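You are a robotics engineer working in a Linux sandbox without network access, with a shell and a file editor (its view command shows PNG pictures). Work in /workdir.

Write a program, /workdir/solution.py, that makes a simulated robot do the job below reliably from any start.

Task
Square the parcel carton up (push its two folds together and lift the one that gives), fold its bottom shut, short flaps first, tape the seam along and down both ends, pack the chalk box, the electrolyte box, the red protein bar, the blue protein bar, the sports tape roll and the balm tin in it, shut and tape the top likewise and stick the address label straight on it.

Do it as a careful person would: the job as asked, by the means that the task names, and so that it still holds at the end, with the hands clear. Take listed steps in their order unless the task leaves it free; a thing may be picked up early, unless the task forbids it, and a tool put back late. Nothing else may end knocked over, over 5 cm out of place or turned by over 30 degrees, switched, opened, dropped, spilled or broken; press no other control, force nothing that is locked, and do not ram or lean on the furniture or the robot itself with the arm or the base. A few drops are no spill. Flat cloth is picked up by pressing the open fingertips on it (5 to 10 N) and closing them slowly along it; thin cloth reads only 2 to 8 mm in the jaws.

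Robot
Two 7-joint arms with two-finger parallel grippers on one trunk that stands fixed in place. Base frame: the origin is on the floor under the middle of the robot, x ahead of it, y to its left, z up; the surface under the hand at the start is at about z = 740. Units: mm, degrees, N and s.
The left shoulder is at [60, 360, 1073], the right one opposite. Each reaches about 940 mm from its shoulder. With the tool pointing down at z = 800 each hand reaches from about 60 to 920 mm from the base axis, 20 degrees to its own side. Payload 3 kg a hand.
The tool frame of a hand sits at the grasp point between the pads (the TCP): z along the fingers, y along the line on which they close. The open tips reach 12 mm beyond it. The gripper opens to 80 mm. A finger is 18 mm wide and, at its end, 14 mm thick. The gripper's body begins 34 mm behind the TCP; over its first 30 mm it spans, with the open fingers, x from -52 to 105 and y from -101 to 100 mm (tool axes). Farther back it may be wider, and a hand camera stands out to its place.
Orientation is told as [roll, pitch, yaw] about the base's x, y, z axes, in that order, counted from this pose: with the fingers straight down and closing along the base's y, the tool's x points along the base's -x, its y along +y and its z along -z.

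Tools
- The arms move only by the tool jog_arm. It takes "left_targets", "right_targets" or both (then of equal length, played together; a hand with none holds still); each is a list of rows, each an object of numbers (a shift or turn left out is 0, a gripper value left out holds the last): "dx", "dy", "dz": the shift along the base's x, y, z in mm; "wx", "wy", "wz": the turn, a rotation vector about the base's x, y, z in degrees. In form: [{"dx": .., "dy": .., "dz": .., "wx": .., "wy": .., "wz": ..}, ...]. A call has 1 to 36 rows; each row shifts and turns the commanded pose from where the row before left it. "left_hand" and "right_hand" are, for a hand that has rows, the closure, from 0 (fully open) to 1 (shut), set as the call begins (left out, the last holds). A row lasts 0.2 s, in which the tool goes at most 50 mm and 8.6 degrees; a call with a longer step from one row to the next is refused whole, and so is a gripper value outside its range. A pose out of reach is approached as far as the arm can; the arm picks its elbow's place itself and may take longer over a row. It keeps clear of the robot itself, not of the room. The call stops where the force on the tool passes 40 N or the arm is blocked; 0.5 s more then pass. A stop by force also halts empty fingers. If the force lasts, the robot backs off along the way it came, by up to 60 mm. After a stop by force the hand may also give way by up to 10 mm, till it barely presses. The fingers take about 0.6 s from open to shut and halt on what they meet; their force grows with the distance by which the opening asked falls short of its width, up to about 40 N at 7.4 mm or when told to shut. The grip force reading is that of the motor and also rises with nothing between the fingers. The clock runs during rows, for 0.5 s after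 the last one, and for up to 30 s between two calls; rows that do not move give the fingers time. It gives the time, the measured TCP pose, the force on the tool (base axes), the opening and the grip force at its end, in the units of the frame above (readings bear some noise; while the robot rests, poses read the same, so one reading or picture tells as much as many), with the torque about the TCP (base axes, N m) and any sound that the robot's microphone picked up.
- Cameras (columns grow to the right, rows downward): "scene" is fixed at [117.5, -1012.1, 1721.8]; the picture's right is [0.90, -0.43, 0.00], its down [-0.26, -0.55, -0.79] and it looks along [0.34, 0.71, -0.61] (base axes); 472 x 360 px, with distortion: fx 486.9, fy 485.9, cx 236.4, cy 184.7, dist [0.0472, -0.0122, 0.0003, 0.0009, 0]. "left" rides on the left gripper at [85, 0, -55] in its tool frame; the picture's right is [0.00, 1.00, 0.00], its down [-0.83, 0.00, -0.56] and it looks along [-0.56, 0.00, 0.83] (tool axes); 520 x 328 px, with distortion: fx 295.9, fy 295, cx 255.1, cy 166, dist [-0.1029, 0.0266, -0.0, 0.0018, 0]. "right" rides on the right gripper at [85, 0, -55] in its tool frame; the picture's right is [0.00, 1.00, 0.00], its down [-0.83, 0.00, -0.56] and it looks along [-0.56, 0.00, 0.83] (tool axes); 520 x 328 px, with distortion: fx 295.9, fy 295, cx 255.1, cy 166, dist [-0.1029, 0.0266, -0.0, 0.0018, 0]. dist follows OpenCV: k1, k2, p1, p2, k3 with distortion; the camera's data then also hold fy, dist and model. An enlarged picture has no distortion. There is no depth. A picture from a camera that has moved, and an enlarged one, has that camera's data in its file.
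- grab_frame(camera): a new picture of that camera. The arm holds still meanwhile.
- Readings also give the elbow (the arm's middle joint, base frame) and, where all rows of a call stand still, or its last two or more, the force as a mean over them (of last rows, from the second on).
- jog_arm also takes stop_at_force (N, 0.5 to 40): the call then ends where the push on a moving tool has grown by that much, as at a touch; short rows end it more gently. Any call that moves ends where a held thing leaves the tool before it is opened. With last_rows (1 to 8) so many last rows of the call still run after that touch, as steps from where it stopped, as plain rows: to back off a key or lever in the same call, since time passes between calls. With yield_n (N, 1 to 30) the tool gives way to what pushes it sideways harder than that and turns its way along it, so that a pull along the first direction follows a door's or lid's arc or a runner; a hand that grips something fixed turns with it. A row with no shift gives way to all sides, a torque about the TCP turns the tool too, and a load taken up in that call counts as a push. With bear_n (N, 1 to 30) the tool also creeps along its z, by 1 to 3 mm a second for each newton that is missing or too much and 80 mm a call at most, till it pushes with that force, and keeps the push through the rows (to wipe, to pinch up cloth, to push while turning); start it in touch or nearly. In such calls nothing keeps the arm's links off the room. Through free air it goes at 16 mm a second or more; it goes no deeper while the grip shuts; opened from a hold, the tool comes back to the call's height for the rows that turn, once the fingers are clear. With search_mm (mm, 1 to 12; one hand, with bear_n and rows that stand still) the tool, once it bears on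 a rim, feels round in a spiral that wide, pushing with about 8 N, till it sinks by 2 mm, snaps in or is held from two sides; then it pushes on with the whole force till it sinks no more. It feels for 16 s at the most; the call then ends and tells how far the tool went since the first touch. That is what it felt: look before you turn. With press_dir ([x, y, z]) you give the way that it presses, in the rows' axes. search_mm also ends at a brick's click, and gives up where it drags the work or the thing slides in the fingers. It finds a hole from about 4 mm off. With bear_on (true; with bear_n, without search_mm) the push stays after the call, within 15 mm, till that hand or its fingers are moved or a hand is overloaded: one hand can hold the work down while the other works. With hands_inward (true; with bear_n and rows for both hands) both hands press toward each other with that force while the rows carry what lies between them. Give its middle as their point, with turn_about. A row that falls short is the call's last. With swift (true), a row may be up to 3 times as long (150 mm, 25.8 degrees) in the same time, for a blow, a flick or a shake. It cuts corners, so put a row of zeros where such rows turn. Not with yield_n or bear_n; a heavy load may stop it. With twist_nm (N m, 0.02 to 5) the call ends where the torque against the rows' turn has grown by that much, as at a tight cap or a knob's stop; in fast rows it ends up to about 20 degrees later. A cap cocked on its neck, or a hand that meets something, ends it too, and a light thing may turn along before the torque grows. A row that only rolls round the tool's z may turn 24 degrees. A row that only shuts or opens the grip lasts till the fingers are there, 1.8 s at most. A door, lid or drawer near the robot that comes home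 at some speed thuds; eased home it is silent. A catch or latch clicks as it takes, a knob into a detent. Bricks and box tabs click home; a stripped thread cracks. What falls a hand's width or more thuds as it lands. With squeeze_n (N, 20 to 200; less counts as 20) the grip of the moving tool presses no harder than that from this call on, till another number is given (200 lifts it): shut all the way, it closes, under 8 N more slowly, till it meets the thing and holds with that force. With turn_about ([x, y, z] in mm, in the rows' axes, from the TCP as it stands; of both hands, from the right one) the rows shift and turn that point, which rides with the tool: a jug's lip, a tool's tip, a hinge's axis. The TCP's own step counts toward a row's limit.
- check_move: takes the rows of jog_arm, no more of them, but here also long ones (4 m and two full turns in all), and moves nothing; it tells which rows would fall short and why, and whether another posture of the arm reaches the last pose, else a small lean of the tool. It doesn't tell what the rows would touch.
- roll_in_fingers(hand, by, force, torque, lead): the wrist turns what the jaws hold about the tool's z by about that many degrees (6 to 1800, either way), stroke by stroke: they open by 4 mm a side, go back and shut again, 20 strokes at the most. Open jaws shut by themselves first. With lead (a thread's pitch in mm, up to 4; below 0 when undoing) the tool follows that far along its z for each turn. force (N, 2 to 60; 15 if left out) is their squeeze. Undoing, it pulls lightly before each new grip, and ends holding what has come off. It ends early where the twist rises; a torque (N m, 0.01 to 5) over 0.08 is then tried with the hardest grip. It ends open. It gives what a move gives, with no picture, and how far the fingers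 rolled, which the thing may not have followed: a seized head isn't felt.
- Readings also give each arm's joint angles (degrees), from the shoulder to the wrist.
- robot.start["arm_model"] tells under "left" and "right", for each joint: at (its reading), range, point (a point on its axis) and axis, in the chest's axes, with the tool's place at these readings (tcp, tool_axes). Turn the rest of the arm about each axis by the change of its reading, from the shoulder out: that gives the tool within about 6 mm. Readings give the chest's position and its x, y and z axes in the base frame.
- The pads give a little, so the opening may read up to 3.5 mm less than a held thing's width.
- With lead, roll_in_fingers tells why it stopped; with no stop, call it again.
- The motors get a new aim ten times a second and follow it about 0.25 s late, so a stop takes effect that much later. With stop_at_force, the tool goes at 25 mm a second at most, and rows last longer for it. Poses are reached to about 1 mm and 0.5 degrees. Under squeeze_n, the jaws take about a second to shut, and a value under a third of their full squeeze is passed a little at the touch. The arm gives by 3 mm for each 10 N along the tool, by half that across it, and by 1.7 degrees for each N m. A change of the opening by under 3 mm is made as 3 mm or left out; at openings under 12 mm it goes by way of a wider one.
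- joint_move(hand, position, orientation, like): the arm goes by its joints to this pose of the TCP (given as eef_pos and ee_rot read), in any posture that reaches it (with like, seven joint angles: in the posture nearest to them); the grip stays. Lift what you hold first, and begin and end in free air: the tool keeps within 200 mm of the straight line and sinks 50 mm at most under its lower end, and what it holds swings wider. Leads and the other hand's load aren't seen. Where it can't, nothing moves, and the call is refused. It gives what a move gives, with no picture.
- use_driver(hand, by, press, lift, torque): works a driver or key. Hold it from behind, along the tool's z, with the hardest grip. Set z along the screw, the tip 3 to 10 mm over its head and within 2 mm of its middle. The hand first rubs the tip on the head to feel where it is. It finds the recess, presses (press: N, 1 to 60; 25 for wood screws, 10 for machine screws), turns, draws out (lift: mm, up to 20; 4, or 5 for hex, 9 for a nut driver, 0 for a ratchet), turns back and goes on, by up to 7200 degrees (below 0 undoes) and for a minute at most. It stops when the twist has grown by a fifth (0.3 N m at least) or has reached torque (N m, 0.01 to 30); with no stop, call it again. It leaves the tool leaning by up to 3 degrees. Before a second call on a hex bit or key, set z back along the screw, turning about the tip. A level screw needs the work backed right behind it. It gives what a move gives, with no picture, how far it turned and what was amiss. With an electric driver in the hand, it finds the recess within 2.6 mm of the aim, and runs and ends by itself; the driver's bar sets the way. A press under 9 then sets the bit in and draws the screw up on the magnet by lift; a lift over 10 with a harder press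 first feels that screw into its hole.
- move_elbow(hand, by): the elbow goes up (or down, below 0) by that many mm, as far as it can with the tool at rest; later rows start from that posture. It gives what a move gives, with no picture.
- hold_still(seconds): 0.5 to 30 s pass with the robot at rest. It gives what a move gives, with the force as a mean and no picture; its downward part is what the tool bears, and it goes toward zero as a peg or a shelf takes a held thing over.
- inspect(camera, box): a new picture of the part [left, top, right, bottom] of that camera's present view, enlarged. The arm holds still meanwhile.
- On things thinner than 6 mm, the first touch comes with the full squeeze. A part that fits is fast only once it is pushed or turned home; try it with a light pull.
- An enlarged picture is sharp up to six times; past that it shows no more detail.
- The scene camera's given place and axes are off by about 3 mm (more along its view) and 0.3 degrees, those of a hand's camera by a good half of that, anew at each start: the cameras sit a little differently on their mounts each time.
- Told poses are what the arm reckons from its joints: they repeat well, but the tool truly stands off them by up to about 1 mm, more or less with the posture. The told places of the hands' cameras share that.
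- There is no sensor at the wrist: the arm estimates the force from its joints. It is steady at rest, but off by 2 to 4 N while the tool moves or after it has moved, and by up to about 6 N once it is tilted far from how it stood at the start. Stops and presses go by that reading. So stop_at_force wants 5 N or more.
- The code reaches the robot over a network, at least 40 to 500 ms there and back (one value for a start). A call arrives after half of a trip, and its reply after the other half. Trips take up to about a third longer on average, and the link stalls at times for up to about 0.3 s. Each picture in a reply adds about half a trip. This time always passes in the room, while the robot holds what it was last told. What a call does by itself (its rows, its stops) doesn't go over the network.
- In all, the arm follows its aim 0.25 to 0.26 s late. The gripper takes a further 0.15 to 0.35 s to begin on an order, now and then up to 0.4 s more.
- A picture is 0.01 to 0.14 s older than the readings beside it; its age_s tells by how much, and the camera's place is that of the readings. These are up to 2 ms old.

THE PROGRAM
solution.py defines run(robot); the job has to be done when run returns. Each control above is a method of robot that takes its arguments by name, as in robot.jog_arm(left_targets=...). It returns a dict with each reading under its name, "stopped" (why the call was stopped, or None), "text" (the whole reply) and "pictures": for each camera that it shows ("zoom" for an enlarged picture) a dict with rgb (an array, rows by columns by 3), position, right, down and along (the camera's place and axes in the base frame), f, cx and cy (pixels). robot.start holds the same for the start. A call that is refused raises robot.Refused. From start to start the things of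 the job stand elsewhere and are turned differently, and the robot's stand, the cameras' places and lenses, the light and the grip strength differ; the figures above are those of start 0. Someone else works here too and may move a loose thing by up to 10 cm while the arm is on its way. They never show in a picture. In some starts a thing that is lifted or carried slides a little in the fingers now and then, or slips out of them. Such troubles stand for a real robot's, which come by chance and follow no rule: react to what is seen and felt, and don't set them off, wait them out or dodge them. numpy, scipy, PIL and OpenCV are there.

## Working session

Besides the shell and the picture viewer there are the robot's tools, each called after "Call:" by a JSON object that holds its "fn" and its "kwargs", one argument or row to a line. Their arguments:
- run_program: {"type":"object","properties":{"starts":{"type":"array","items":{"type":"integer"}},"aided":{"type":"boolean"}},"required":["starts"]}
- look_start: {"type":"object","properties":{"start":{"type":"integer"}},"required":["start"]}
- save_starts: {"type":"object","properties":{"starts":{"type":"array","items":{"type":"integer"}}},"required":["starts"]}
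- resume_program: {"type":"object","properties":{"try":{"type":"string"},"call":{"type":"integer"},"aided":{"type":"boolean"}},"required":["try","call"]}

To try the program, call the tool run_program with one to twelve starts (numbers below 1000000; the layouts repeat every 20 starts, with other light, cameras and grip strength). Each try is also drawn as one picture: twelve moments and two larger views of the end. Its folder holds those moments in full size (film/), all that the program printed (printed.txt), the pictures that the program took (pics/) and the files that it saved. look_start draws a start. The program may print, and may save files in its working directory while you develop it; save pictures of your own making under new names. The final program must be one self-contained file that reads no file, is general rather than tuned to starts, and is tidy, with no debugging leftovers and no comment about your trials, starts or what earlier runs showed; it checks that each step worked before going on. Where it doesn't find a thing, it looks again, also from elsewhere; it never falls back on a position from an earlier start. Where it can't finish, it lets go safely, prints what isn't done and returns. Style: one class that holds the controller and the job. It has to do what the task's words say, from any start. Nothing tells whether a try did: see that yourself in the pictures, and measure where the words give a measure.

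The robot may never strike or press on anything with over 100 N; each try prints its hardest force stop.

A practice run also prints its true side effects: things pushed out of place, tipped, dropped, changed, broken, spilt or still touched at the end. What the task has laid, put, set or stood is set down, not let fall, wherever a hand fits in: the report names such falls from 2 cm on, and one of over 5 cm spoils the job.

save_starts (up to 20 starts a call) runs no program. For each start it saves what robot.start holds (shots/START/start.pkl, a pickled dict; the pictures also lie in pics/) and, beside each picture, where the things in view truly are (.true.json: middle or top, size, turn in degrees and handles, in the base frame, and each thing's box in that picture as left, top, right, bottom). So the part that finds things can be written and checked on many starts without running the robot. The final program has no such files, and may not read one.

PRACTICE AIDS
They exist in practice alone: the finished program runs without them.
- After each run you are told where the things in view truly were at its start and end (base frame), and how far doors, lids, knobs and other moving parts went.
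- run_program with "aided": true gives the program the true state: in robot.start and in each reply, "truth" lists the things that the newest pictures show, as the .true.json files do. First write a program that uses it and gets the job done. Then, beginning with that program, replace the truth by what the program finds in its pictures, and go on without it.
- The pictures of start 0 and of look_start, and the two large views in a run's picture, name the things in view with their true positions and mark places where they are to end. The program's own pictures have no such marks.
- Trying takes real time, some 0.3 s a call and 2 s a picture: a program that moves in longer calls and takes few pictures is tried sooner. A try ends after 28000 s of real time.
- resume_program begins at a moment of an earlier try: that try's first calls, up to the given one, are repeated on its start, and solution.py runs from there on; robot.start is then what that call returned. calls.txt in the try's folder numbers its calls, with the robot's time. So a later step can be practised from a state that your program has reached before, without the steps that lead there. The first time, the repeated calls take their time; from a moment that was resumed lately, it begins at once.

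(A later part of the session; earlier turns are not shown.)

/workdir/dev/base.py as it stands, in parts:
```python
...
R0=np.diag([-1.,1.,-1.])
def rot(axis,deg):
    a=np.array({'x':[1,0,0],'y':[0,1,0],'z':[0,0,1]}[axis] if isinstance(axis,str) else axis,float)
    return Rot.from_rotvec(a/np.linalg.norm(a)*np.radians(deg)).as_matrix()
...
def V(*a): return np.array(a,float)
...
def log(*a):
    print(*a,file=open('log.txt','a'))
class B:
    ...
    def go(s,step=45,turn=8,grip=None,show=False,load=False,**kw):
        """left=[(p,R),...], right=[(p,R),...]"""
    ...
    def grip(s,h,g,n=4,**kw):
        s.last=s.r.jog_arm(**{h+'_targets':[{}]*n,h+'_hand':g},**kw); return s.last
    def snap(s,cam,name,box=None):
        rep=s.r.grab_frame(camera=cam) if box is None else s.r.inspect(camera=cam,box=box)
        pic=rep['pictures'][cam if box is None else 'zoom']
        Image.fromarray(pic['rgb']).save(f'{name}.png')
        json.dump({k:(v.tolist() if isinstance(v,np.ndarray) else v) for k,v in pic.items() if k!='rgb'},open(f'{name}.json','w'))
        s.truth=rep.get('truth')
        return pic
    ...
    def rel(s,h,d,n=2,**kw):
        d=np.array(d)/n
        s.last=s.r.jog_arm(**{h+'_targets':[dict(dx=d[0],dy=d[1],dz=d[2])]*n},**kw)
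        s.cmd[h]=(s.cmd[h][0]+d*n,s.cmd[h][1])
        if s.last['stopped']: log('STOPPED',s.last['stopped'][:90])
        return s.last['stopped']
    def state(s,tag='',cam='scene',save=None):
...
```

View /tmp/a.png

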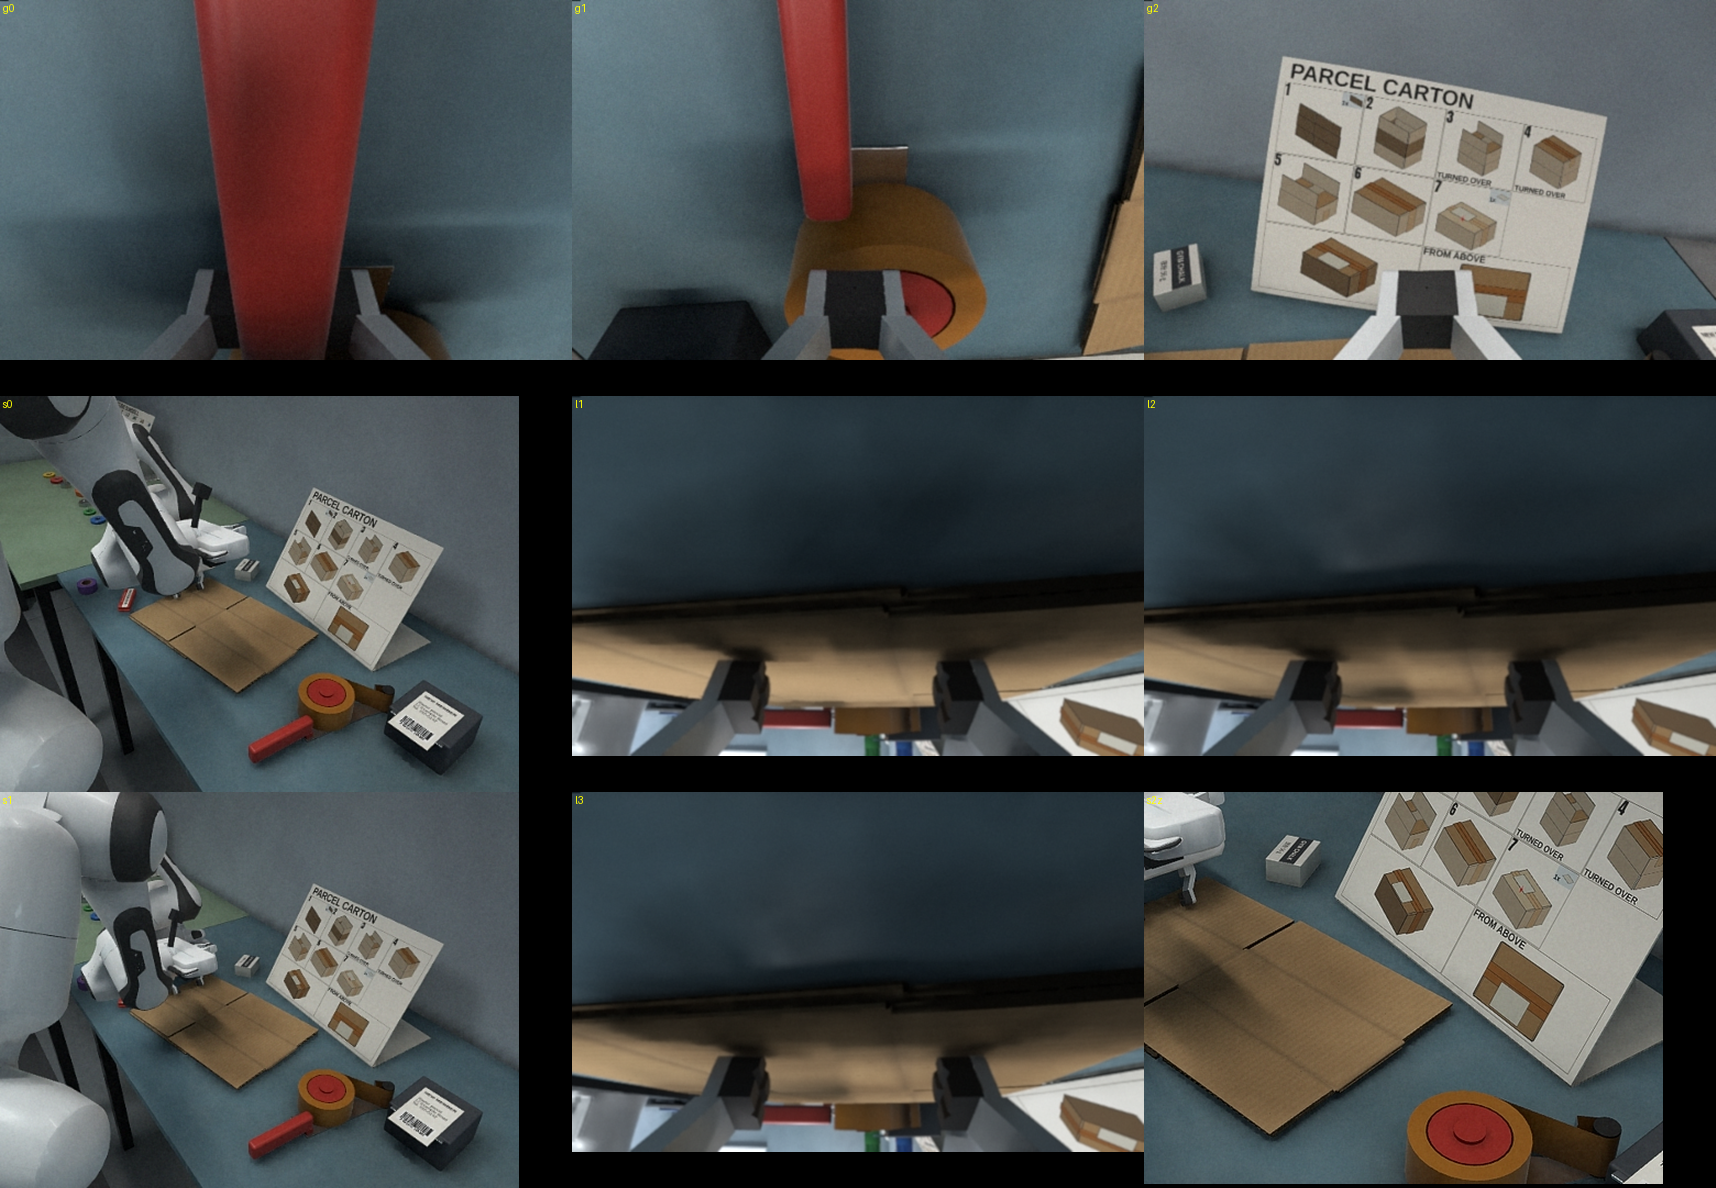

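```bash
cd /workdir; ls; cat dev/base.py
```

```text
dev
pics
runs
shots
solution.py
start0
import numpy as np, cv2, json, os, time
from scipy.spatial.transform import Rotation as Rot
from PIL import Image
R0=np.diag([-1.,1.,-1.])
def rot(axis,deg):
    a=np.array({'x':[1,0,0],'y':[0,1,0],'z':[0,0,1]}[axis] if isinstance(axis,str) else axis,float)
    return Rot.from_rotvec(a/np.linalg.norm(a)*np.radians(deg)).as_matrix()
def rpy(r,p,y): return Rot.from_euler('xyz',[r,p,y],degrees=True).as_matrix()@R0
def to_rpy(R): return Rot.from_matrix(R@R0.T).as_euler('xyz',degrees=True)
def V(*a): return np.array(a,float)
def unit(v):
    v=np.array(v,float); return v/np.linalg.norm(v)
def frame(z,y):
    z=unit(z); y=np.array(y,float); y=unit(y-z*(y@z)); return np.column_stack([np.cross(y,z),y,z])
CAM_P=V(85,0,-55); CAM_A=unit([-0.56,0,0.83])
def log(*a):
    print(*a,file=open('log.txt','a'))
class B:
    def __init__(s,robot):
        s.r=robot; s.last=robot.start; s.n=0; s.cmd={h:(s.pos(h),s.ori(h)) for h in ('left','right')}
    def pos(s,h): return np.array(s.last[h+'_eef_pos'],float)
    def ori(s,h): return rpy(*s.last[h+'_ee_rot'])
    def force(s,h): return np.array(s.last[h+'_wrist_force'],float)
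    def rows(s,p,R,path):
        out=[]
        for q,Q in path:
            d=q-p; w=Rot.from_matrix(Q@R.T).as_rotvec(degrees=True)
            out.append(dict(dx=float(d[0]),dy=float(d[1]),dz=float(d[2]),wx=float(w[0]),wy=float(w[1]),wz=float(w[2])))
            p,R=q,Q
        return out
    def go(s,step=45,turn=8,grip=None,show=False,load=False,**kw):
        """left=[(p,R),...], right=[(p,R),...]"""
        ways={h:kw.pop(h) for h in ('left','right') if h in kw}
        ways={h:(w if isinstance(w,list) else [w]) for h,w in ways.items()}
        cur={h:s.cmd[h] if load else (s.pos(h),s.ori(h)) for h in ways}
        start=dict(cur); paths={h:[] for h in ways}
        for k in range(max(len(w) for w in ways.values())):
            n=1; seg={}
            for h,w in ways.items():
                p,R=cur[h]; q,Q=w[min(k,len(w)-1)]
                q=p if q is None else np.array(q,float); Q=R if Q is None else Q
                rv=Rot.from_matrix(Q@R.T).as_rotvec()
                n=max(n,int(np.ceil(np.linalg.norm(q-p)/step)),int(np.ceil(np.degrees(np.linalg.norm(rv))/turn)))
                seg[h]=(p,R,q,rv); cur[h]=(q,Q)
            for h,(p,R,q,rv) in seg.items():
                paths[h]+=[(p+(q-p)*i/n,Rot.from_rotvec(rv*i/n).as_matrix()@R) for i in range(1,n+1)]
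        rows={h:s.rows(*start[h],paths[h]) for h in ways}
        N=len(next(iter(rows.values())))
        for i in range(0,N,36):
            a={h+'_targets':rows[h][i:i+36] for h in ways}
            for h,g in (grip or {}).items(): a[h+'_hand']=g
            s.last=s.r.jog_arm(**a,**kw)
            if s.last['stopped']:
                log('STOPPED',s.last['stopped'][:90]); break
        for h in ways: s.cmd[h]=(s.pos(h),s.ori(h)) if s.last['stopped'] else cur[h]
        if show: s.say()
        return s.last
    def say(s,tag=''):
        L=s.last
        log(tag,'t',L['clock'],*[f"| {h[0]} p{L[h+'_eef_pos']} r{L[h+'_ee_rot']} F{L[h+'_wrist_force']} o{L[h+'_opening']}" for h in ('left','right')])
    def grip(s,h,g,n=4,**kw):
        s.last=s.r.jog_arm(**{h+'_targets':[{}]*n,h+'_hand':g},**kw); return s.last
    def snap(s,cam,name,box=None):
        rep=s.r.grab_frame(camera=cam) if box is None else s.r.inspect(camera=cam,box=box)
        pic=rep['pictures'][cam if box is None else 'zoom']
        Image.fromarray(pic['rgb']).save(f'{name}.png')
        json.dump({k:(v.tolist() if isinstance(v,np.ndarray) else v) for k,v in pic.items() if k!='rgb'},open(f'{name}.json','w'))
        s.truth=rep.get('truth')
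        return pic
    def aim(s,h,target,along,dist,right=(0,1,0)):
        """tool pose so that the hand camera looks along `along` at target"""
        C=frame(along,right); Ct=frame(CAM_A,[0,1,0]); R=C@Ct.T
        return np.array(target)-unit(along)*dist-R@CAM_P,R
    def rel(s,h,d,n=2,**kw):
        d=np.array(d)/n
        s.last=s.r.jog_arm(**{h+'_targets':[dict(dx=d[0],dy=d[1],dz=d[2])]*n},**kw)
        s.cmd[h]=(s.cmd[h][0]+d*n,s.cmd[h][1])
        if s.last['stopped']: log('STOPPED',s.last['stopped'][:90])
        return s.last['stopped']
    def state(s,tag='',cam='scene',save=None):
        rep=s.r.grab_frame(camera=cam)
        if save: Image.fromarray(rep['pictures'][cam]['rgb']).save(save+'.png')
        s.T={t['name']:t for t in rep.get('truth',[])}
        if tag is None: return s.T
        c=s.T.get('parcel carton',{})
        ang={''.join(w[0] for w in n.split()[2:]) if not n.startswith('parcel carton b') else 'k'+''.join(w[0] for w in n.split()[3:]):t['now'] for n,t in s.T.items() if 'now' in t}
        f=lambda h: np.round(s.force(h),0).astype(int).tolist()
        tag=tag;log(tag,'c',c.get('centre'),c.get('yaw'),c.get('tilt'),' '.join(f'{k}={v:.1f}' for k,v in sorted(ang.items()) if abs(v)>0.25),'FL',f('left'),'FR',f('right'))
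        return s.T
Z=V(0,0,1)
def lean(toward,deg,cam_out=True):
    """fingers down, leaning so that the tips point `toward` by deg; y_tool horizontal; camera on the far (cam_out) or near side"""
    t=unit(toward); z=-Z*np.cos(np.radians(deg))+t*np.sin(np.radians(deg))
    y=np.cross(Z,t)
    return frame(z,y if cam_out else -y)
def gun_tool(flip=False,tilt=0.0,u=-45.0):
    """rotation gun->tool (columns: tool axes in gun frame) and the roller's centre in the tool frame"""
    G=rot('y',-tilt)@rpy(0,0,180 if flip else 0)
    return G,G.T@(V(141.5,-50.5,0)-V(u,-17.5,0))
def gun_pose(roller,s,alpha,GT):
    """tool pose for roller centre, travel direction s, lean alpha"""
    a=np.radians(alpha); u=-Z*np.cos(a)+s*np.sin(a); v=-s*np.cos(a)-Z*np.sin(a)
    R=np.column_stack([u,v,np.cross(u,v)])@GT[0]
    return roller-R@GT[1],R
```

```bash
cd /workdir; ls dev; cat dev/e1.py; cat dev/kin.py; cat dev/ortho.py; cat dev/mont.py; cat dev/last.sh
```

```text
base.py
e1.py
kin.py
last.sh
mont.py
ortho.py
def run(robot):
    b=B(robot)
    g=V(545,-326,769); G=rot('z',-4); GT=gun_tool()
    p=g+G@V(-45,-17.5,0); R=G@GT[0]
    c=V(531,112,740); e=V(np.cos(np.radians(-79)),np.sin(np.radians(-79)),0)
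    RL=lean(V(0,-1,0),32)
    b.go(right=(p+Z*100,R),left=(V(550,200,850),RL),grip={'right':0.35,'left':0.3})
    b.go(right=(p,R),left=(V(550,200,775),RL),step=20)
    b.go(left=(V(550,200,755),RL),step=1,stop_at_force=6); b.rel('left',-Z*2)
    b.last=robot.hold_still(seconds=1); b.say('before')
    b.grip('right',1.0,n=6); b.say('gripped'); log(b.last['right_grasp_force'])
    b.snap('right','g0')
    b.go(right=(p+Z*120,R),step=15)
    b.last=robot.hold_still(seconds=1); b.say('lifted'); log(b.last['right_ft_torque'])
    b.snap('right','g1'); T=b.state(None,cam='right'); log(T.get('red tape gun'))
    s=V(0,1,0)
    p1,R1=gun_pose(V(550,-60,850),s,-10,GT)
    n=unit([1,0,-1])
    b.go(right=[(V(500,-300,1050),R0),(V(540,-250,1070),rot(n,-60)@R0),(V(560,-150,1070),rot(n,-120)@R0),(p1,R1)],show=True)
    log(b.last['right_joint angles'],p1,to_rpy(R1))
    b.snap('right','g2'); T=b.state(None,save='s0'); log(T.get('red tape gun'))
    b.snap('left','l0'); log([t for t in b.truth if 'tape' in t['name'] and 'sports' not in t['name']])
    b.go(right=gun_pose(V(550,-60,778),s,-10,GT),step=15)
    b.last=robot.hold_still(seconds=1); b.say('above')
    b.go(right=gun_pose(V(550,-60,750),s,-10,GT),step=1,stop_at_force=6,show=True)
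    b.rel('right',-Z*2.5); b.say('pressed')
    b.snap('left','l1')
    for k in range(5):
        b.rel('right',s*25,n=5); b.say(f'drag{k}'); log(b.last['right_ft_torque'],b.last['text'].split('\n')[-1][:80] if 'sound' in b.last['text'] else '')
    b.snap('left','l2'); b.state('dragged',save='s1')
    log(b.last['text'])
    b.rel('right',Z*30,n=6); b.say('up')
    b.snap('left','l3'); b.state('dragged',save='s2'); b.snap('scene','s2z',[170,130,370,290])
    log([t for t in b.truth if 'tape' in t['name'] and 'sports' not in t['name']])
import numpy as np, pickle
from scipy.spatial.transform import Rotation as Rot
def _exp(a,t):
    K=np.array([[0,-a[2],a[1]],[a[2],0,-a[0]],[-a[1],a[0],0]]); return np.eye(3)+np.sin(t)*K+(1-np.cos(t))*K@K
class Arm:
    def __init__(s,m,chest):
        s.at=np.radians(m['at']); s.lo,s.hi=np.radians(m['range']).T
        s.pt=np.array(m['point'])+chest; s.ax=np.array(m['axis']); s.ax/=np.linalg.norm(s.ax,axis=1)[:,None]
        s.tcp=np.array(m['tcp'])+chest; s.R=Rot.from_matrix(np.array(m['tool_axes']).T).as_matrix()
    def fk(s,q):
        R=np.eye(3); t=np.zeros(3); P=[];A=[]
        for i in range(7):
            P.append(R@s.pt[i]+t); A.append(R@s.ax[i])
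            E=_exp(s.ax[i],q[i]-s.at[i]); t=t+R@(s.pt[i]-E@s.pt[i]); R=R@E
        return R@s.tcp+t,R@s.R,np.array(P),np.array(A)
    def ik(s,p,R,q,it=40,null=0.15):
        q=q.copy(); mid=(s.lo+s.hi)/2; half=(s.hi-s.lo)/2
        for k in range(it):
            x,Q,P,A=s.fk(q)
            e=np.r_[(p-x)/300,Rot.from_matrix(R@Q.T).as_rotvec()]
            J=np.vstack([np.cross(A,x-P).T/300,A.T])
            Ji=J.T@np.linalg.inv(J@J.T+1e-3*np.eye(6))
            g=-((q-mid)/half)**5
            dq=Ji@e+(null*(np.eye(7)-Ji@J)@g if k<it-6 else 0)
            dq*=min(1,0.4/max(1e-9,abs(dq).max()))
            q=np.clip(q+dq,s.lo,s.hi)
        x,Q,P,A=s.fk(q)
        return q,np.linalg.norm(p-x)+np.degrees(Rot.from_matrix(R@Q.T).magnitude())
    def margin(s,q): return np.degrees(np.minimum(q-s.lo,s.hi-q))
    def track(s,path,q=None,it=8):
        q=s.at.copy() if q is None else q; out=[]; err=0
        p,R,_,_=s.fk(q)
        for p1,R1 in path:
            rv=Rot.from_matrix(R1@R.T).as_rotvec(); n=int(max(1,np.linalg.norm(p1-p)/60,np.linalg.norm(rv)/0.25))
            for i in range(1,n+1):
                q,e=s.ik(p+(p1-p)*i/n,Rot.from_rotvec(rv*i/n).as_matrix()@R,q,it=it if i<n else 20)
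            out.append((q,e)); p,R=p1,R1
        return out
d=pickle.load(open('/workdir/shots/0/start.pkl','rb'))
ARM={h:Arm(d['arm_model'][h],np.array([0,0,1073.])) for h in ('left','right')}
def show(h,path,q=None,tag=''):
    A=ARM[h]; out=A.track(path,q)
    for q,e in out: print(tag,np.degrees(q).round().astype(int),'err %.0f'%e,'margin %.0f'%A.margin(q).min(),'elbow',A.fk(q)[2][3].round(),'wrist',A.fk(q)[2][4].round())
    return out[-1][0]
def bexp(a,t):
    K=np.array([[0,-a[2],a[1]],[a[2],0,-a[0]],[-a[1],a[0],0]])
    return np.eye(3)+np.sin(t)[:,None,None]*K+(1-np.cos(t))[:,None,None]*(K@K)
def bfk(s,q):
    n=len(q); R=np.tile(np.eye(3),(n,1,1)); t=np.zeros((n,3)); P=[];A=[]
    for i in range(7):
        P.append(R@s.pt[i]+t); A.append(R@s.ax[i])
        E=bexp(s.ax[i],q[:,i]-s.at[i]); t=t+np.einsum('nij,nj->ni',R,s.pt[i]-E@s.pt[i]); R=R@E
    return R@s.tcp+t,R@s.R,np.stack(P,1),np.stack(A,1)
def bik(s,p,R,q,it=12,null=0.2):
    mid=(s.lo+s.hi)/2; half=(s.hi-s.lo)/2
    for k in range(it+1):
        x,Q,P,A=bfk(s,q)
        e=np.hstack([(p-x)/300,Rot.from_matrix(R@Q.transpose(0,2,1)).as_rotvec()])
        if k==it: break
        J=np.concatenate([np.cross(A,x[:,None]-P)/300,A],2).transpose(0,2,1)
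        Ji=J.transpose(0,2,1)@np.linalg.inv(J@J.transpose(0,2,1)+1e-3*np.eye(6))
        dq=(Ji@e[...,None])[...,0]
        if k<it-3:
            g=np.exp(-(q-s.lo)/0.3)-np.exp(-(s.hi-q)/0.3)
            dq+=null*((np.eye(7)-Ji@J)@g[...,None])[...,0]
        dq*=np.minimum(1,0.4/np.maximum(1e-9,abs(dq).max(1)))[:,None]
        q=np.clip(q+dq,s.lo,s.hi)
    return q,np.linalg.norm(e[:,:3],axis=1)*300+np.degrees(np.linalg.norm(e[:,3:],axis=1)),P
def best(h,path,n=60,seed=0,upright=True):
    """best smallest joint margin (deg) along the path over postures"""
    s=ARM[h]; q=np.random.default_rng(seed).uniform(s.lo*0.7,s.hi*0.7,(n,7))
    q[:,0]*=0.5; q[:,2]*=0.5
    q,e,P=bik(s,*path[0],q,it=40); p,R=path[0]
    m=np.full(n,99.); qs=[]
    for p1,R1 in path:
        rv=Rot.from_matrix(R1@R.T).as_rotvec(); k=int(max(1,np.linalg.norm(p1-p)/70,np.linalg.norm(rv)/0.3))
        for i in range(1,k+1):
            q,e,P=bik(s,p+(p1-p)*i/k,Rot.from_rotvec(rv*i/k).as_matrix()@R,q,it=7)
            mm=np.degrees(np.minimum(q-s.lo,s.hi-q)).min(1)-np.maximum(0,e-1)
            mm=np.where(P[:,3,2]<(1100 if upright else 900),mm-50,mm)
            m=np.minimum(m,mm)
        qs.append(q); p,R=p1,R1
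    i=m.argmax(); return m[i],np.degrees([q[i] for q in qs]).round().astype(int)
import numpy as np, cv2, json
from PIL import Image
def load(name):
    p=json.load(open(name+'.json')); p={k:(np.array(v) if isinstance(v,list) else v) for k,v in p.items()}
    p['rgb']=np.array(Image.open(name+'.png').convert('RGB')); return p
def project(p,P):
    d=np.asarray(P,float)-p['position']; z=d@p['along']; x=d@p['right']/z; y=d@p['down']/z
    if 'dist' in p:
        k1,k2,p1,p2,k3=p['dist']; r2=x*x+y*y; g=1+r2*(k1+r2*(k2+r2*k3))
        x,y=x*g+2*p1*x*y+p2*(r2+2*x*x), y*g+p1*(r2+2*y*y)+2*p2*x*y
    return np.stack([p['cx']+p['f']*x,p['cy']+p.get('fy',p['f'])*y],-1)
def ortho(p,o,u,v,ur,vr,s=4,grid=10):
    U,W=np.meshgrid(np.arange(ur[0],ur[1],1/s),np.arange(vr[1],vr[0],-1/s))
    uv=project(p,np.array(o)+U[...,None]*np.array(u)+W[...,None]*np.array(v)).astype(np.float32)
    im=cv2.remap(p['rgb'],uv[...,0],uv[...,1],cv2.INTER_CUBIC)
    im=(255*(im/255.)**0.7).astype(np.uint8)
    if grid:
        ov=im.copy()
        for g in range(int(np.ceil(ur[0]/grid))*grid,int(ur[1]),grid):
            cv2.line(ov,(int((g-ur[0])*s),0),(int((g-ur[0])*s),im.shape[0]),(0,255,0),1)
        for g in range(int(np.ceil(vr[0]/grid))*grid,int(vr[1]),grid):
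            cv2.line(ov,(0,int((vr[1]-g)*s)),(im.shape[1],int((vr[1]-g)*s)),(0,255,0),1)
        im=cv2.addWeighted(im,0.8,ov,0.2,0)
        for g in range(int(np.ceil(ur[0]/grid/2))*grid*2,int(ur[1]),2*grid): cv2.putText(im,str(g),(int((g-ur[0])*s),10),0,0.35,(255,255,0))
        for g in range(int(np.ceil(vr[0]/grid/2))*grid*2,int(vr[1]),2*grid): cv2.putText(im,str(g),(0,int((vr[1]-g)*s)),0,0.35,(255,255,0))
    return im
import sys
from PIL import Image, ImageDraw
# mont.py out cols scale [-r] files...
out,cols,scale=sys.argv[1],int(sys.argv[2]),float(sys.argv[3]); fs=sys.argv[4:]
rot=False
if fs[0]=='-r': rot=True; fs=fs[1:]
ims=[Image.open(f).convert('RGB') for f in fs]
if rot: ims=[i.rotate(180) for i in ims]
ims=[i.resize((int(i.width*scale),int(i.height*scale)),Image.LANCZOS) for i in ims]
w=max(i.width for i in ims); h=max(i.height for i in ims)
M=Image.new('RGB',(w*cols,h*((len(ims)+cols-1)//cols)))
for k,(i,f) in enumerate(zip(ims,fs)):
    M.paste(i,((k%cols)*w,(k//cols)*h)); ImageDraw.Draw(M).text(((k%cols)*w+3,(k//cols)*h+2),f.split('/')[-1][:-4],fill=(255,255,0))
M.save(out)
#!/bin/bash
ls -d /workdir/runs/*/ | sort -V | tail -1
```

```bash
cd /workdir; ls runs; ls runs/011_start19 runs/011_start19/*/ | head -80; cat runs/011_start19/log.txt; ls start0/pics
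```

```text
002_start1
003_start4
004_start4
005_start19
006_start19
007_start19
008_start19
009_start19
010_start19
011_start19
runs/011_start19:
calls.txt
film
film.png
g0.json
g0.png
g1.json
g1.png
g2.json
g2.png
l0.json
l0.png
l1.json
l1.png
l2.json
l2.png
l3.json
l3.png
log.txt
pics
printed.txt
s0.png
s1.png
s2.png
s2z.json
s2z.png
solution.py

runs/011_start19/film/:
00_0s.png
01_9s.png
02_14s.png
03_14s.png
04_25s.png
05_25s.png
06_36s.png
07_42s.png
08_46s.png
09_46s.png
10_49s.png
11_49s.png

runs/011_start19/pics/:
000_left.json
000_left.png
000_right.json
000_right.png
000_scene.json
000_scene.png
008_right.json
008_right.png
012_right.json
012_right.png
013_right.json
013_right.png
016_right.json
016_right.png
017_scene.json
017_scene.png
018_left.json
018_left.png
024_left.json
024_left.png
031_left.json
031_left.png
032_scene.json
032_scene.png
034_left.json
034_left.png
035_scene.json
035_scene.png
036_zoom.json
036_zoom.png
STOPPED stopped in row 15 (left hand): the force on the tool changed by as much as was asked; the 
before t 11.3 | l p[550.0, 200.7, 763.8] r[0.3, -32.0, -90.0] F[0.9, 0.0, 4.3] o55.9 | r p[499.2, -340.8, 768.6] r[-0.1, 0.1, -3.9] F[-0.8, 1.5, -3.0] o52.1
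gripped t 13.6 | l p[550.0, 200.6, 763.8] r[0.3, -32.0, -90.0] F[1.0, -0.1, 4.2] o55.9 | r p[499.0, -340.8, 768.6] r[0.0, 0.3, -4.0] F[-0.9, 0.1, -0.2] o22.0
43.4
STOPPED stopped in row 6 (right hand): the held thing left the tool; the commanded pose is now the
lifted t 17.7 | l p[549.9, 200.6, 764.0] r[0.3, -32.1, -90.0] F[0.6, -1.6, 0.5] o55.9 | r p[499.3, -340.5, 841.0] r[-0.1, 0.1, -3.9] F[0.1, 1.4, -0.6] o0.0
[-0.34, 0.17, -0.06]
{'name': 'red tape gun', 'centre': [535.0, -337.0, 769.0], 'size': [307.0, 125.0, 58.0], 'yaw': -3.0, 'tilt': 0, 'foot_top_z': [740.0, 798.0], 'handles': [[441.0, -350.0, 769.0]]}
 t 25.0 | l p[549.9, 200.6, 764.0] r[0.3, -32.1, -90.0] F[0.5, -1.6, 0.6] o55.9 | r p[549.6, -60.3, 1039.0] r[90.7, 79.9, -89.5] F[0.5, 2.2, -0.6] o0.0
[24.0, 2.8, 18.9, 142.3, -131.5, 65.9, -36.2] [ 550.          -60.11327071 1039.3970358 ] [ 90.  80. -90.]
None
[]
above t 29.3 | l p[549.9, 200.6, 764.0] r[0.3, -32.1, -90.0] F[0.9, -1.7, 0.2] o55.9 | r p[550.3, -60.1, 968.0] r[90.1, 80.1, -89.8] F[-0.6, 2.6, 0.1] o0.0
 t 35.8 | l p[549.9, 200.6, 764.0] r[0.3, -32.1, -90.0] F[0.8, -1.6, 0.2] o55.9 | r p[550.7, -59.7, 939.3] r[90.2, 80.1, -89.7] F[0.7, -0.4, -0.3] o0.0
pressed t 36.8 | l p[549.9, 200.6, 764.0] r[0.3, -32.1, -90.0] F[0.8, -1.6, 0.3] o55.9 | r p[550.8, -59.7, 936.8] r[90.1, 80.1, -89.7] F[0.5, 0.0, 1.1] o0.0
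drag0 t 38.8 | l p[549.9, 200.6, 764.0] r[0.3, -32.1, -90.0] F[0.7, -1.8, 0.3] o55.9 | r p[550.0, -34.7, 936.2] r[89.9, 80.1, -89.9] F[-1.2, 2.3, -1.8] o0.0
[0.11, -0.34, -0.38] 
drag1 t 40.5 | l p[549.9, 200.6, 764.0] r[0.3, -32.1, -90.0] F[0.9, -1.8, 0.2] o55.9 | r p[550.6, -10.4, 936.7] r[90.0, 80.0, -89.9] F[0.7, 1.6, -1.0] o0.0
[0.01, -0.1, -0.23] 
drag2 t 42.2 | l p[549.9, 200.6, 764.0] r[0.3, -32.1, -90.0] F[0.9, -1.6, 0.3] o55.9 | r p[550.1, 15.1, 936.4] r[90.1, 80.0, -89.8] F[-0.7, 1.9, -1.6] o0.0
[0.13, -0.19, -0.24] 
drag3 t 43.8 | l p[549.9, 200.6, 764.0] r[0.3, -32.1, -90.0] F[1.0, -1.8, -0.2] o55.9 | r p[550.4, 40.2, 936.5] r[90.0, 80.0, -89.9] F[0.2, 2.3, 0.0] o0.0
[0.03, -0.16, -0.34] 
drag4 t 45.5 | l p[549.9, 200.6, 764.0] r[0.3, -32.1, -90.0] F[0.9, -1.6, 0.2] o55.9 | r p[549.8, 64.8, 936.5] r[90.0, 80.0, -89.9] F[-1.3, 2.0, -1.4] o0.0
[0.06, -0.21, -0.19] 
dragged c [533.0, 112.0, 742.0] -79.0 0 kw=178.0 ltf=0.3 lw=2.0 rw=2.0 FL [1, -2, 0] FR [-1, 2, -1]
clock: 45.5
left_eef_pos: [549.9, 200.6, 764.0]
left_ee_rot: [0.3, -32.1, -90.0]
left_wrist_force: [0.9, -1.6, 0.2]
left_ft_torque: [0.28, 0.07, 0.1]
left_opening: 55.9
left_grasp_force: 0.0
left_joint angles: [15.4, 30.4, -1.5, 128.5, 71.2, 33.7, -141.0]
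left_elbow: [282.9, 300.9, 1304.1]
right_eef_pos: [549.8, 64.8, 936.5]
right_ee_rot: [90.0, 80.0, -89.9]
right_wrist_force: [-1.3, 2.0, -1.4]
right_ft_torque: [0.06, -0.21, -0.19]
right_opening: 0.0
right_grasp_force: 33.0
right_joint angles: [32.8, 30.0, 22.0, 123.7, -128.4, 80.8, -38.6]
right_elbow: [231.9, -212.0, 1308.0]
right joints allow a turn about the tool's z of: [180.0, -170.0]
chest position: [-0.0, 0.1, 1073.1]
chest axes: [[1.0, 0.0, 0.0], [0.0, 1.0, 0.0], [0.0, 0.0, 1.0]]
up t 48.0 | l p[549.9, 200.7, 764.0] r[0.3, -32.1, -90.0] F[0.9, -1.4, 0.0] o55.9 | r p[550.3, 64.5, 966.4] r[89.8, 80.1, -90.0] F[1.9, 1.6, -1.1] o0.0
dragged c [533.0, 112.0, 742.0] -79.0 0 kw=178.0 ltf=0.3 lw=2.0 rw=2.0 FL [1, -1, 0] FR [2, 2, -1]
[]
000_left.json
000_left.png
000_right.json
000_right.png
000_scene.json
000_scene.png
```

View /workdir/start0/pics/000_scene.png

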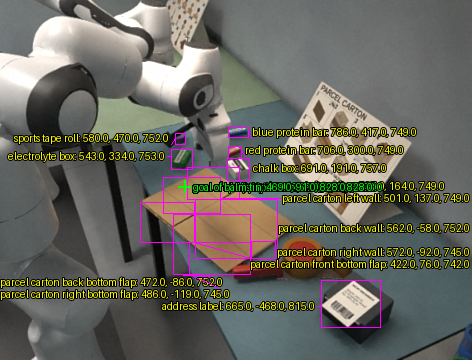

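```bash
cd /workdir; cat > dev/e1.py <<'EOF'
def gun(b,tag,cam='scene'):
    T=b.state(None,cam=cam); t=T.get('red tape gun',{})
    L=b.last
    log(tag,t.get('centre'),t.get('yaw'),t.get('tilt'),t.get('handles'),'p',L['right_eef_pos'],'F',L['right_wrist_force'],'T',L['right_ft_torque'],'o',L['right_opening'],L['right_grasp_force'])
    return t
def run(robot):
    b=B(robot)
    t=gun(b,'start')
    for u,dz in ((-45,0),(-35,-5),(-93,0)):
        g=V(*t['centre']); g[2]=769; G=rot('z',t['yaw'])
        p=g+G@V(u,-17.5,dz); R=G@R0
        b.go(right=(p+Z*100,R),grip={'right':0.35})
        b.go(right=(p,R),step=20)
        b.last=robot.hold_still(seconds=1); gun(b,f'--- u={u}')
        b.grip('right',1.0,n=6); gun(b,'gripped')
        for k in range(8):
            s=b.rel('right',Z*10,n=2); gun(b,f'up{k}')
            if k in(2,5): b.snap('right',f'g{-u}_{k}'); b.snap('scene',f's{-u}_{k}',[220,180,420,320])
            if s: break
        if not s:
            b.last=robot.hold_still(seconds=3); gun(b,'held')
            b.go(right=(p,R),step=10)
        b.grip('right',0.35); b.rel('right',Z*60)
        t=gun(b,'end')
EOF
cat dev/base.py dev/e1.py > solution.py
```

```text
(no output)
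```

Call:
{"fn": "run_program", "kwargs": {
  "starts": [19],
  "aided": true
}}

```text
start 19: the program crashed; ended at 0 s after 1 calls; force stops 0; side effects: none; picture: runs/012_start19/film.png
truly, at the start (base frame, mm): parcel carton middle [531.0, 112.0, 742.0], turned -79.0 degrees; chalk box middle [749.0, 205.0, 757.0], turned -147.0 degrees; parcel carton inside top [488.0, 103.0, 828.0], turned -79.0 degrees; electrolyte box middle [423.0, 409.0, 753.0], turned 93.0 degrees; red protein bar middle [402.0, 268.0, 749.0], turned -124.0 degrees; blue protein bar middle [639.0, 383.0, 749.0], turned -178.0 degrees; sports tape roll middle [336.0, 393.0, 752.0], turned -133.0 degrees; balm tin middle [533.0, 442.0, 751.0], turned 87.0 degrees; address label middle [655.0, -490.0, 815.0], turned -85.0 degrees; parcel carton back wall middle [565.0, -55.0, 752.0], turned to 178.0 degrees (shut 90.0, open 0.0); parcel carton back top flap middle [657.0, -36.0, 752.0], turned to 0.0 degrees (shut 90.0, open 0.0); parcel carton right wall middle [572.0, -89.0, 745.0], turned to 2.0 degrees (shut 90.0, open 0.0); parcel carton right top flap middle [660.0, -71.0, 745.0], turned to -0.0 degrees (shut 90.0, open 0.0); parcel carton back bottom flap middle [473.0, -73.0, 752.0], turned to 0.0 degrees (shut 90.0, open 0.0); parcel carton right bottom flap middle [483.0, -107.0, 745.0], turned to -0.0 degrees (shut 90.0, open 0.0); leaflet middle [839.0, -98.0, 873.0], turned -92.0 degrees
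truly, at the end (base frame, mm): parcel carton middle [531.0, 112.0, 742.0], turned -79.0 degrees; chalk box middle [749.0, 205.0, 757.0], turned -147.0 degrees; parcel carton inside top [488.0, 103.0, 828.0], turned -79.0 degrees; electrolyte box middle [423.0, 409.0, 753.0], turned 93.0 degrees; red protein bar middle [402.0, 268.0, 749.0], turned -124.0 degrees; blue protein bar middle [639.0, 383.0, 749.0], turned -178.0 degrees; sports tape roll middle [336.0, 393.0, 752.0], turned -133.0 degrees; balm tin middle [533.0, 442.0, 751.0], turned 87.0 degrees; address label middle [655.0, -490.0, 815.0], turned -85.0 degrees; parcel carton back wall middle [565.0, -55.0, 752.0], turned to 178.0 degrees (shut 90.0, open 0.0); parcel carton back top flap middle [657.0, -36.0, 752.0], turned to 0.0 degrees (shut 90.0, open 0.0); parcel carton right wall middle [572.0, -89.0, 745.0], turned to 2.0 degrees (shut 90.0, open 0.0); parcel carton right top flap middle [660.0, -71.0, 745.0], turned to -0.0 degrees (shut 90.0, open 0.0); parcel carton back bottom flap middle [473.0, -73.0, 752.0], turned to 0.0 degrees (shut 90.0, open 0.0); parcel carton right bottom flap middle [483.0, -107.0, 745.0], turned to -0.0 degrees (shut 90.0, open 0.0); leaflet middle [839.0, -98.0, 873.0], turned -92.0 degrees
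truly, parts that move: parcel carton back wall turns from 90 (shut) to 0 (open) degrees: 178 at the start, 178 to 178 on the way, 178 at the end; parcel carton back top flap turns from 90 (shut) to 0 (open) degrees: 0 at the start, 0 to 0 on the way, 0 at the end; parcel carton right wall turns from 90 (shut) to 0 (open) degrees: 2 at the start, 2 to 2 on the way, 2 at the end; parcel carton right top flap turns from 90 (shut) to 0 (open) degrees: -0 at the start, -0 to -0 on the way, -0 at the end; parcel carton back bottom flap turns from 90 (shut) to 0 (open) degrees: 0 at the start, 0 to 0 on the way, 0 at the end; parcel carton right bottom flap turns from 90 (shut) to 0 (open) degrees: -0 at the start, -0 to -0 on the way, -0 at the end
Traceback (most recent call last):
  File "solution.py", line 114, in run
    g=V(*t['centre']); g[2]=769; G=rot('z',t['yaw'])
         ~^^^^^^^^^^
KeyError: 'centre'
```

```bash
cd /workdir; cat $(dev/last.sh)/log.txt
```

```text
start None None None None p [589.0, -36.7, 1036.9] F [0.0, 0.0, 0.0] T [0.0, 0.0, 0.0] o 80.2 0.1
```

```bash
cd /workdir; sed -i "s/    t=gun(b,'start')/    t=dict(centre=[545,-326,769],yaw=-4)/; s/def gun(b,tag,cam='scene')/def gun(b,tag,cam='right')/" dev/e1.py; cat dev/base.py dev/e1.py > solution.py
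```

```text
(no output)
```

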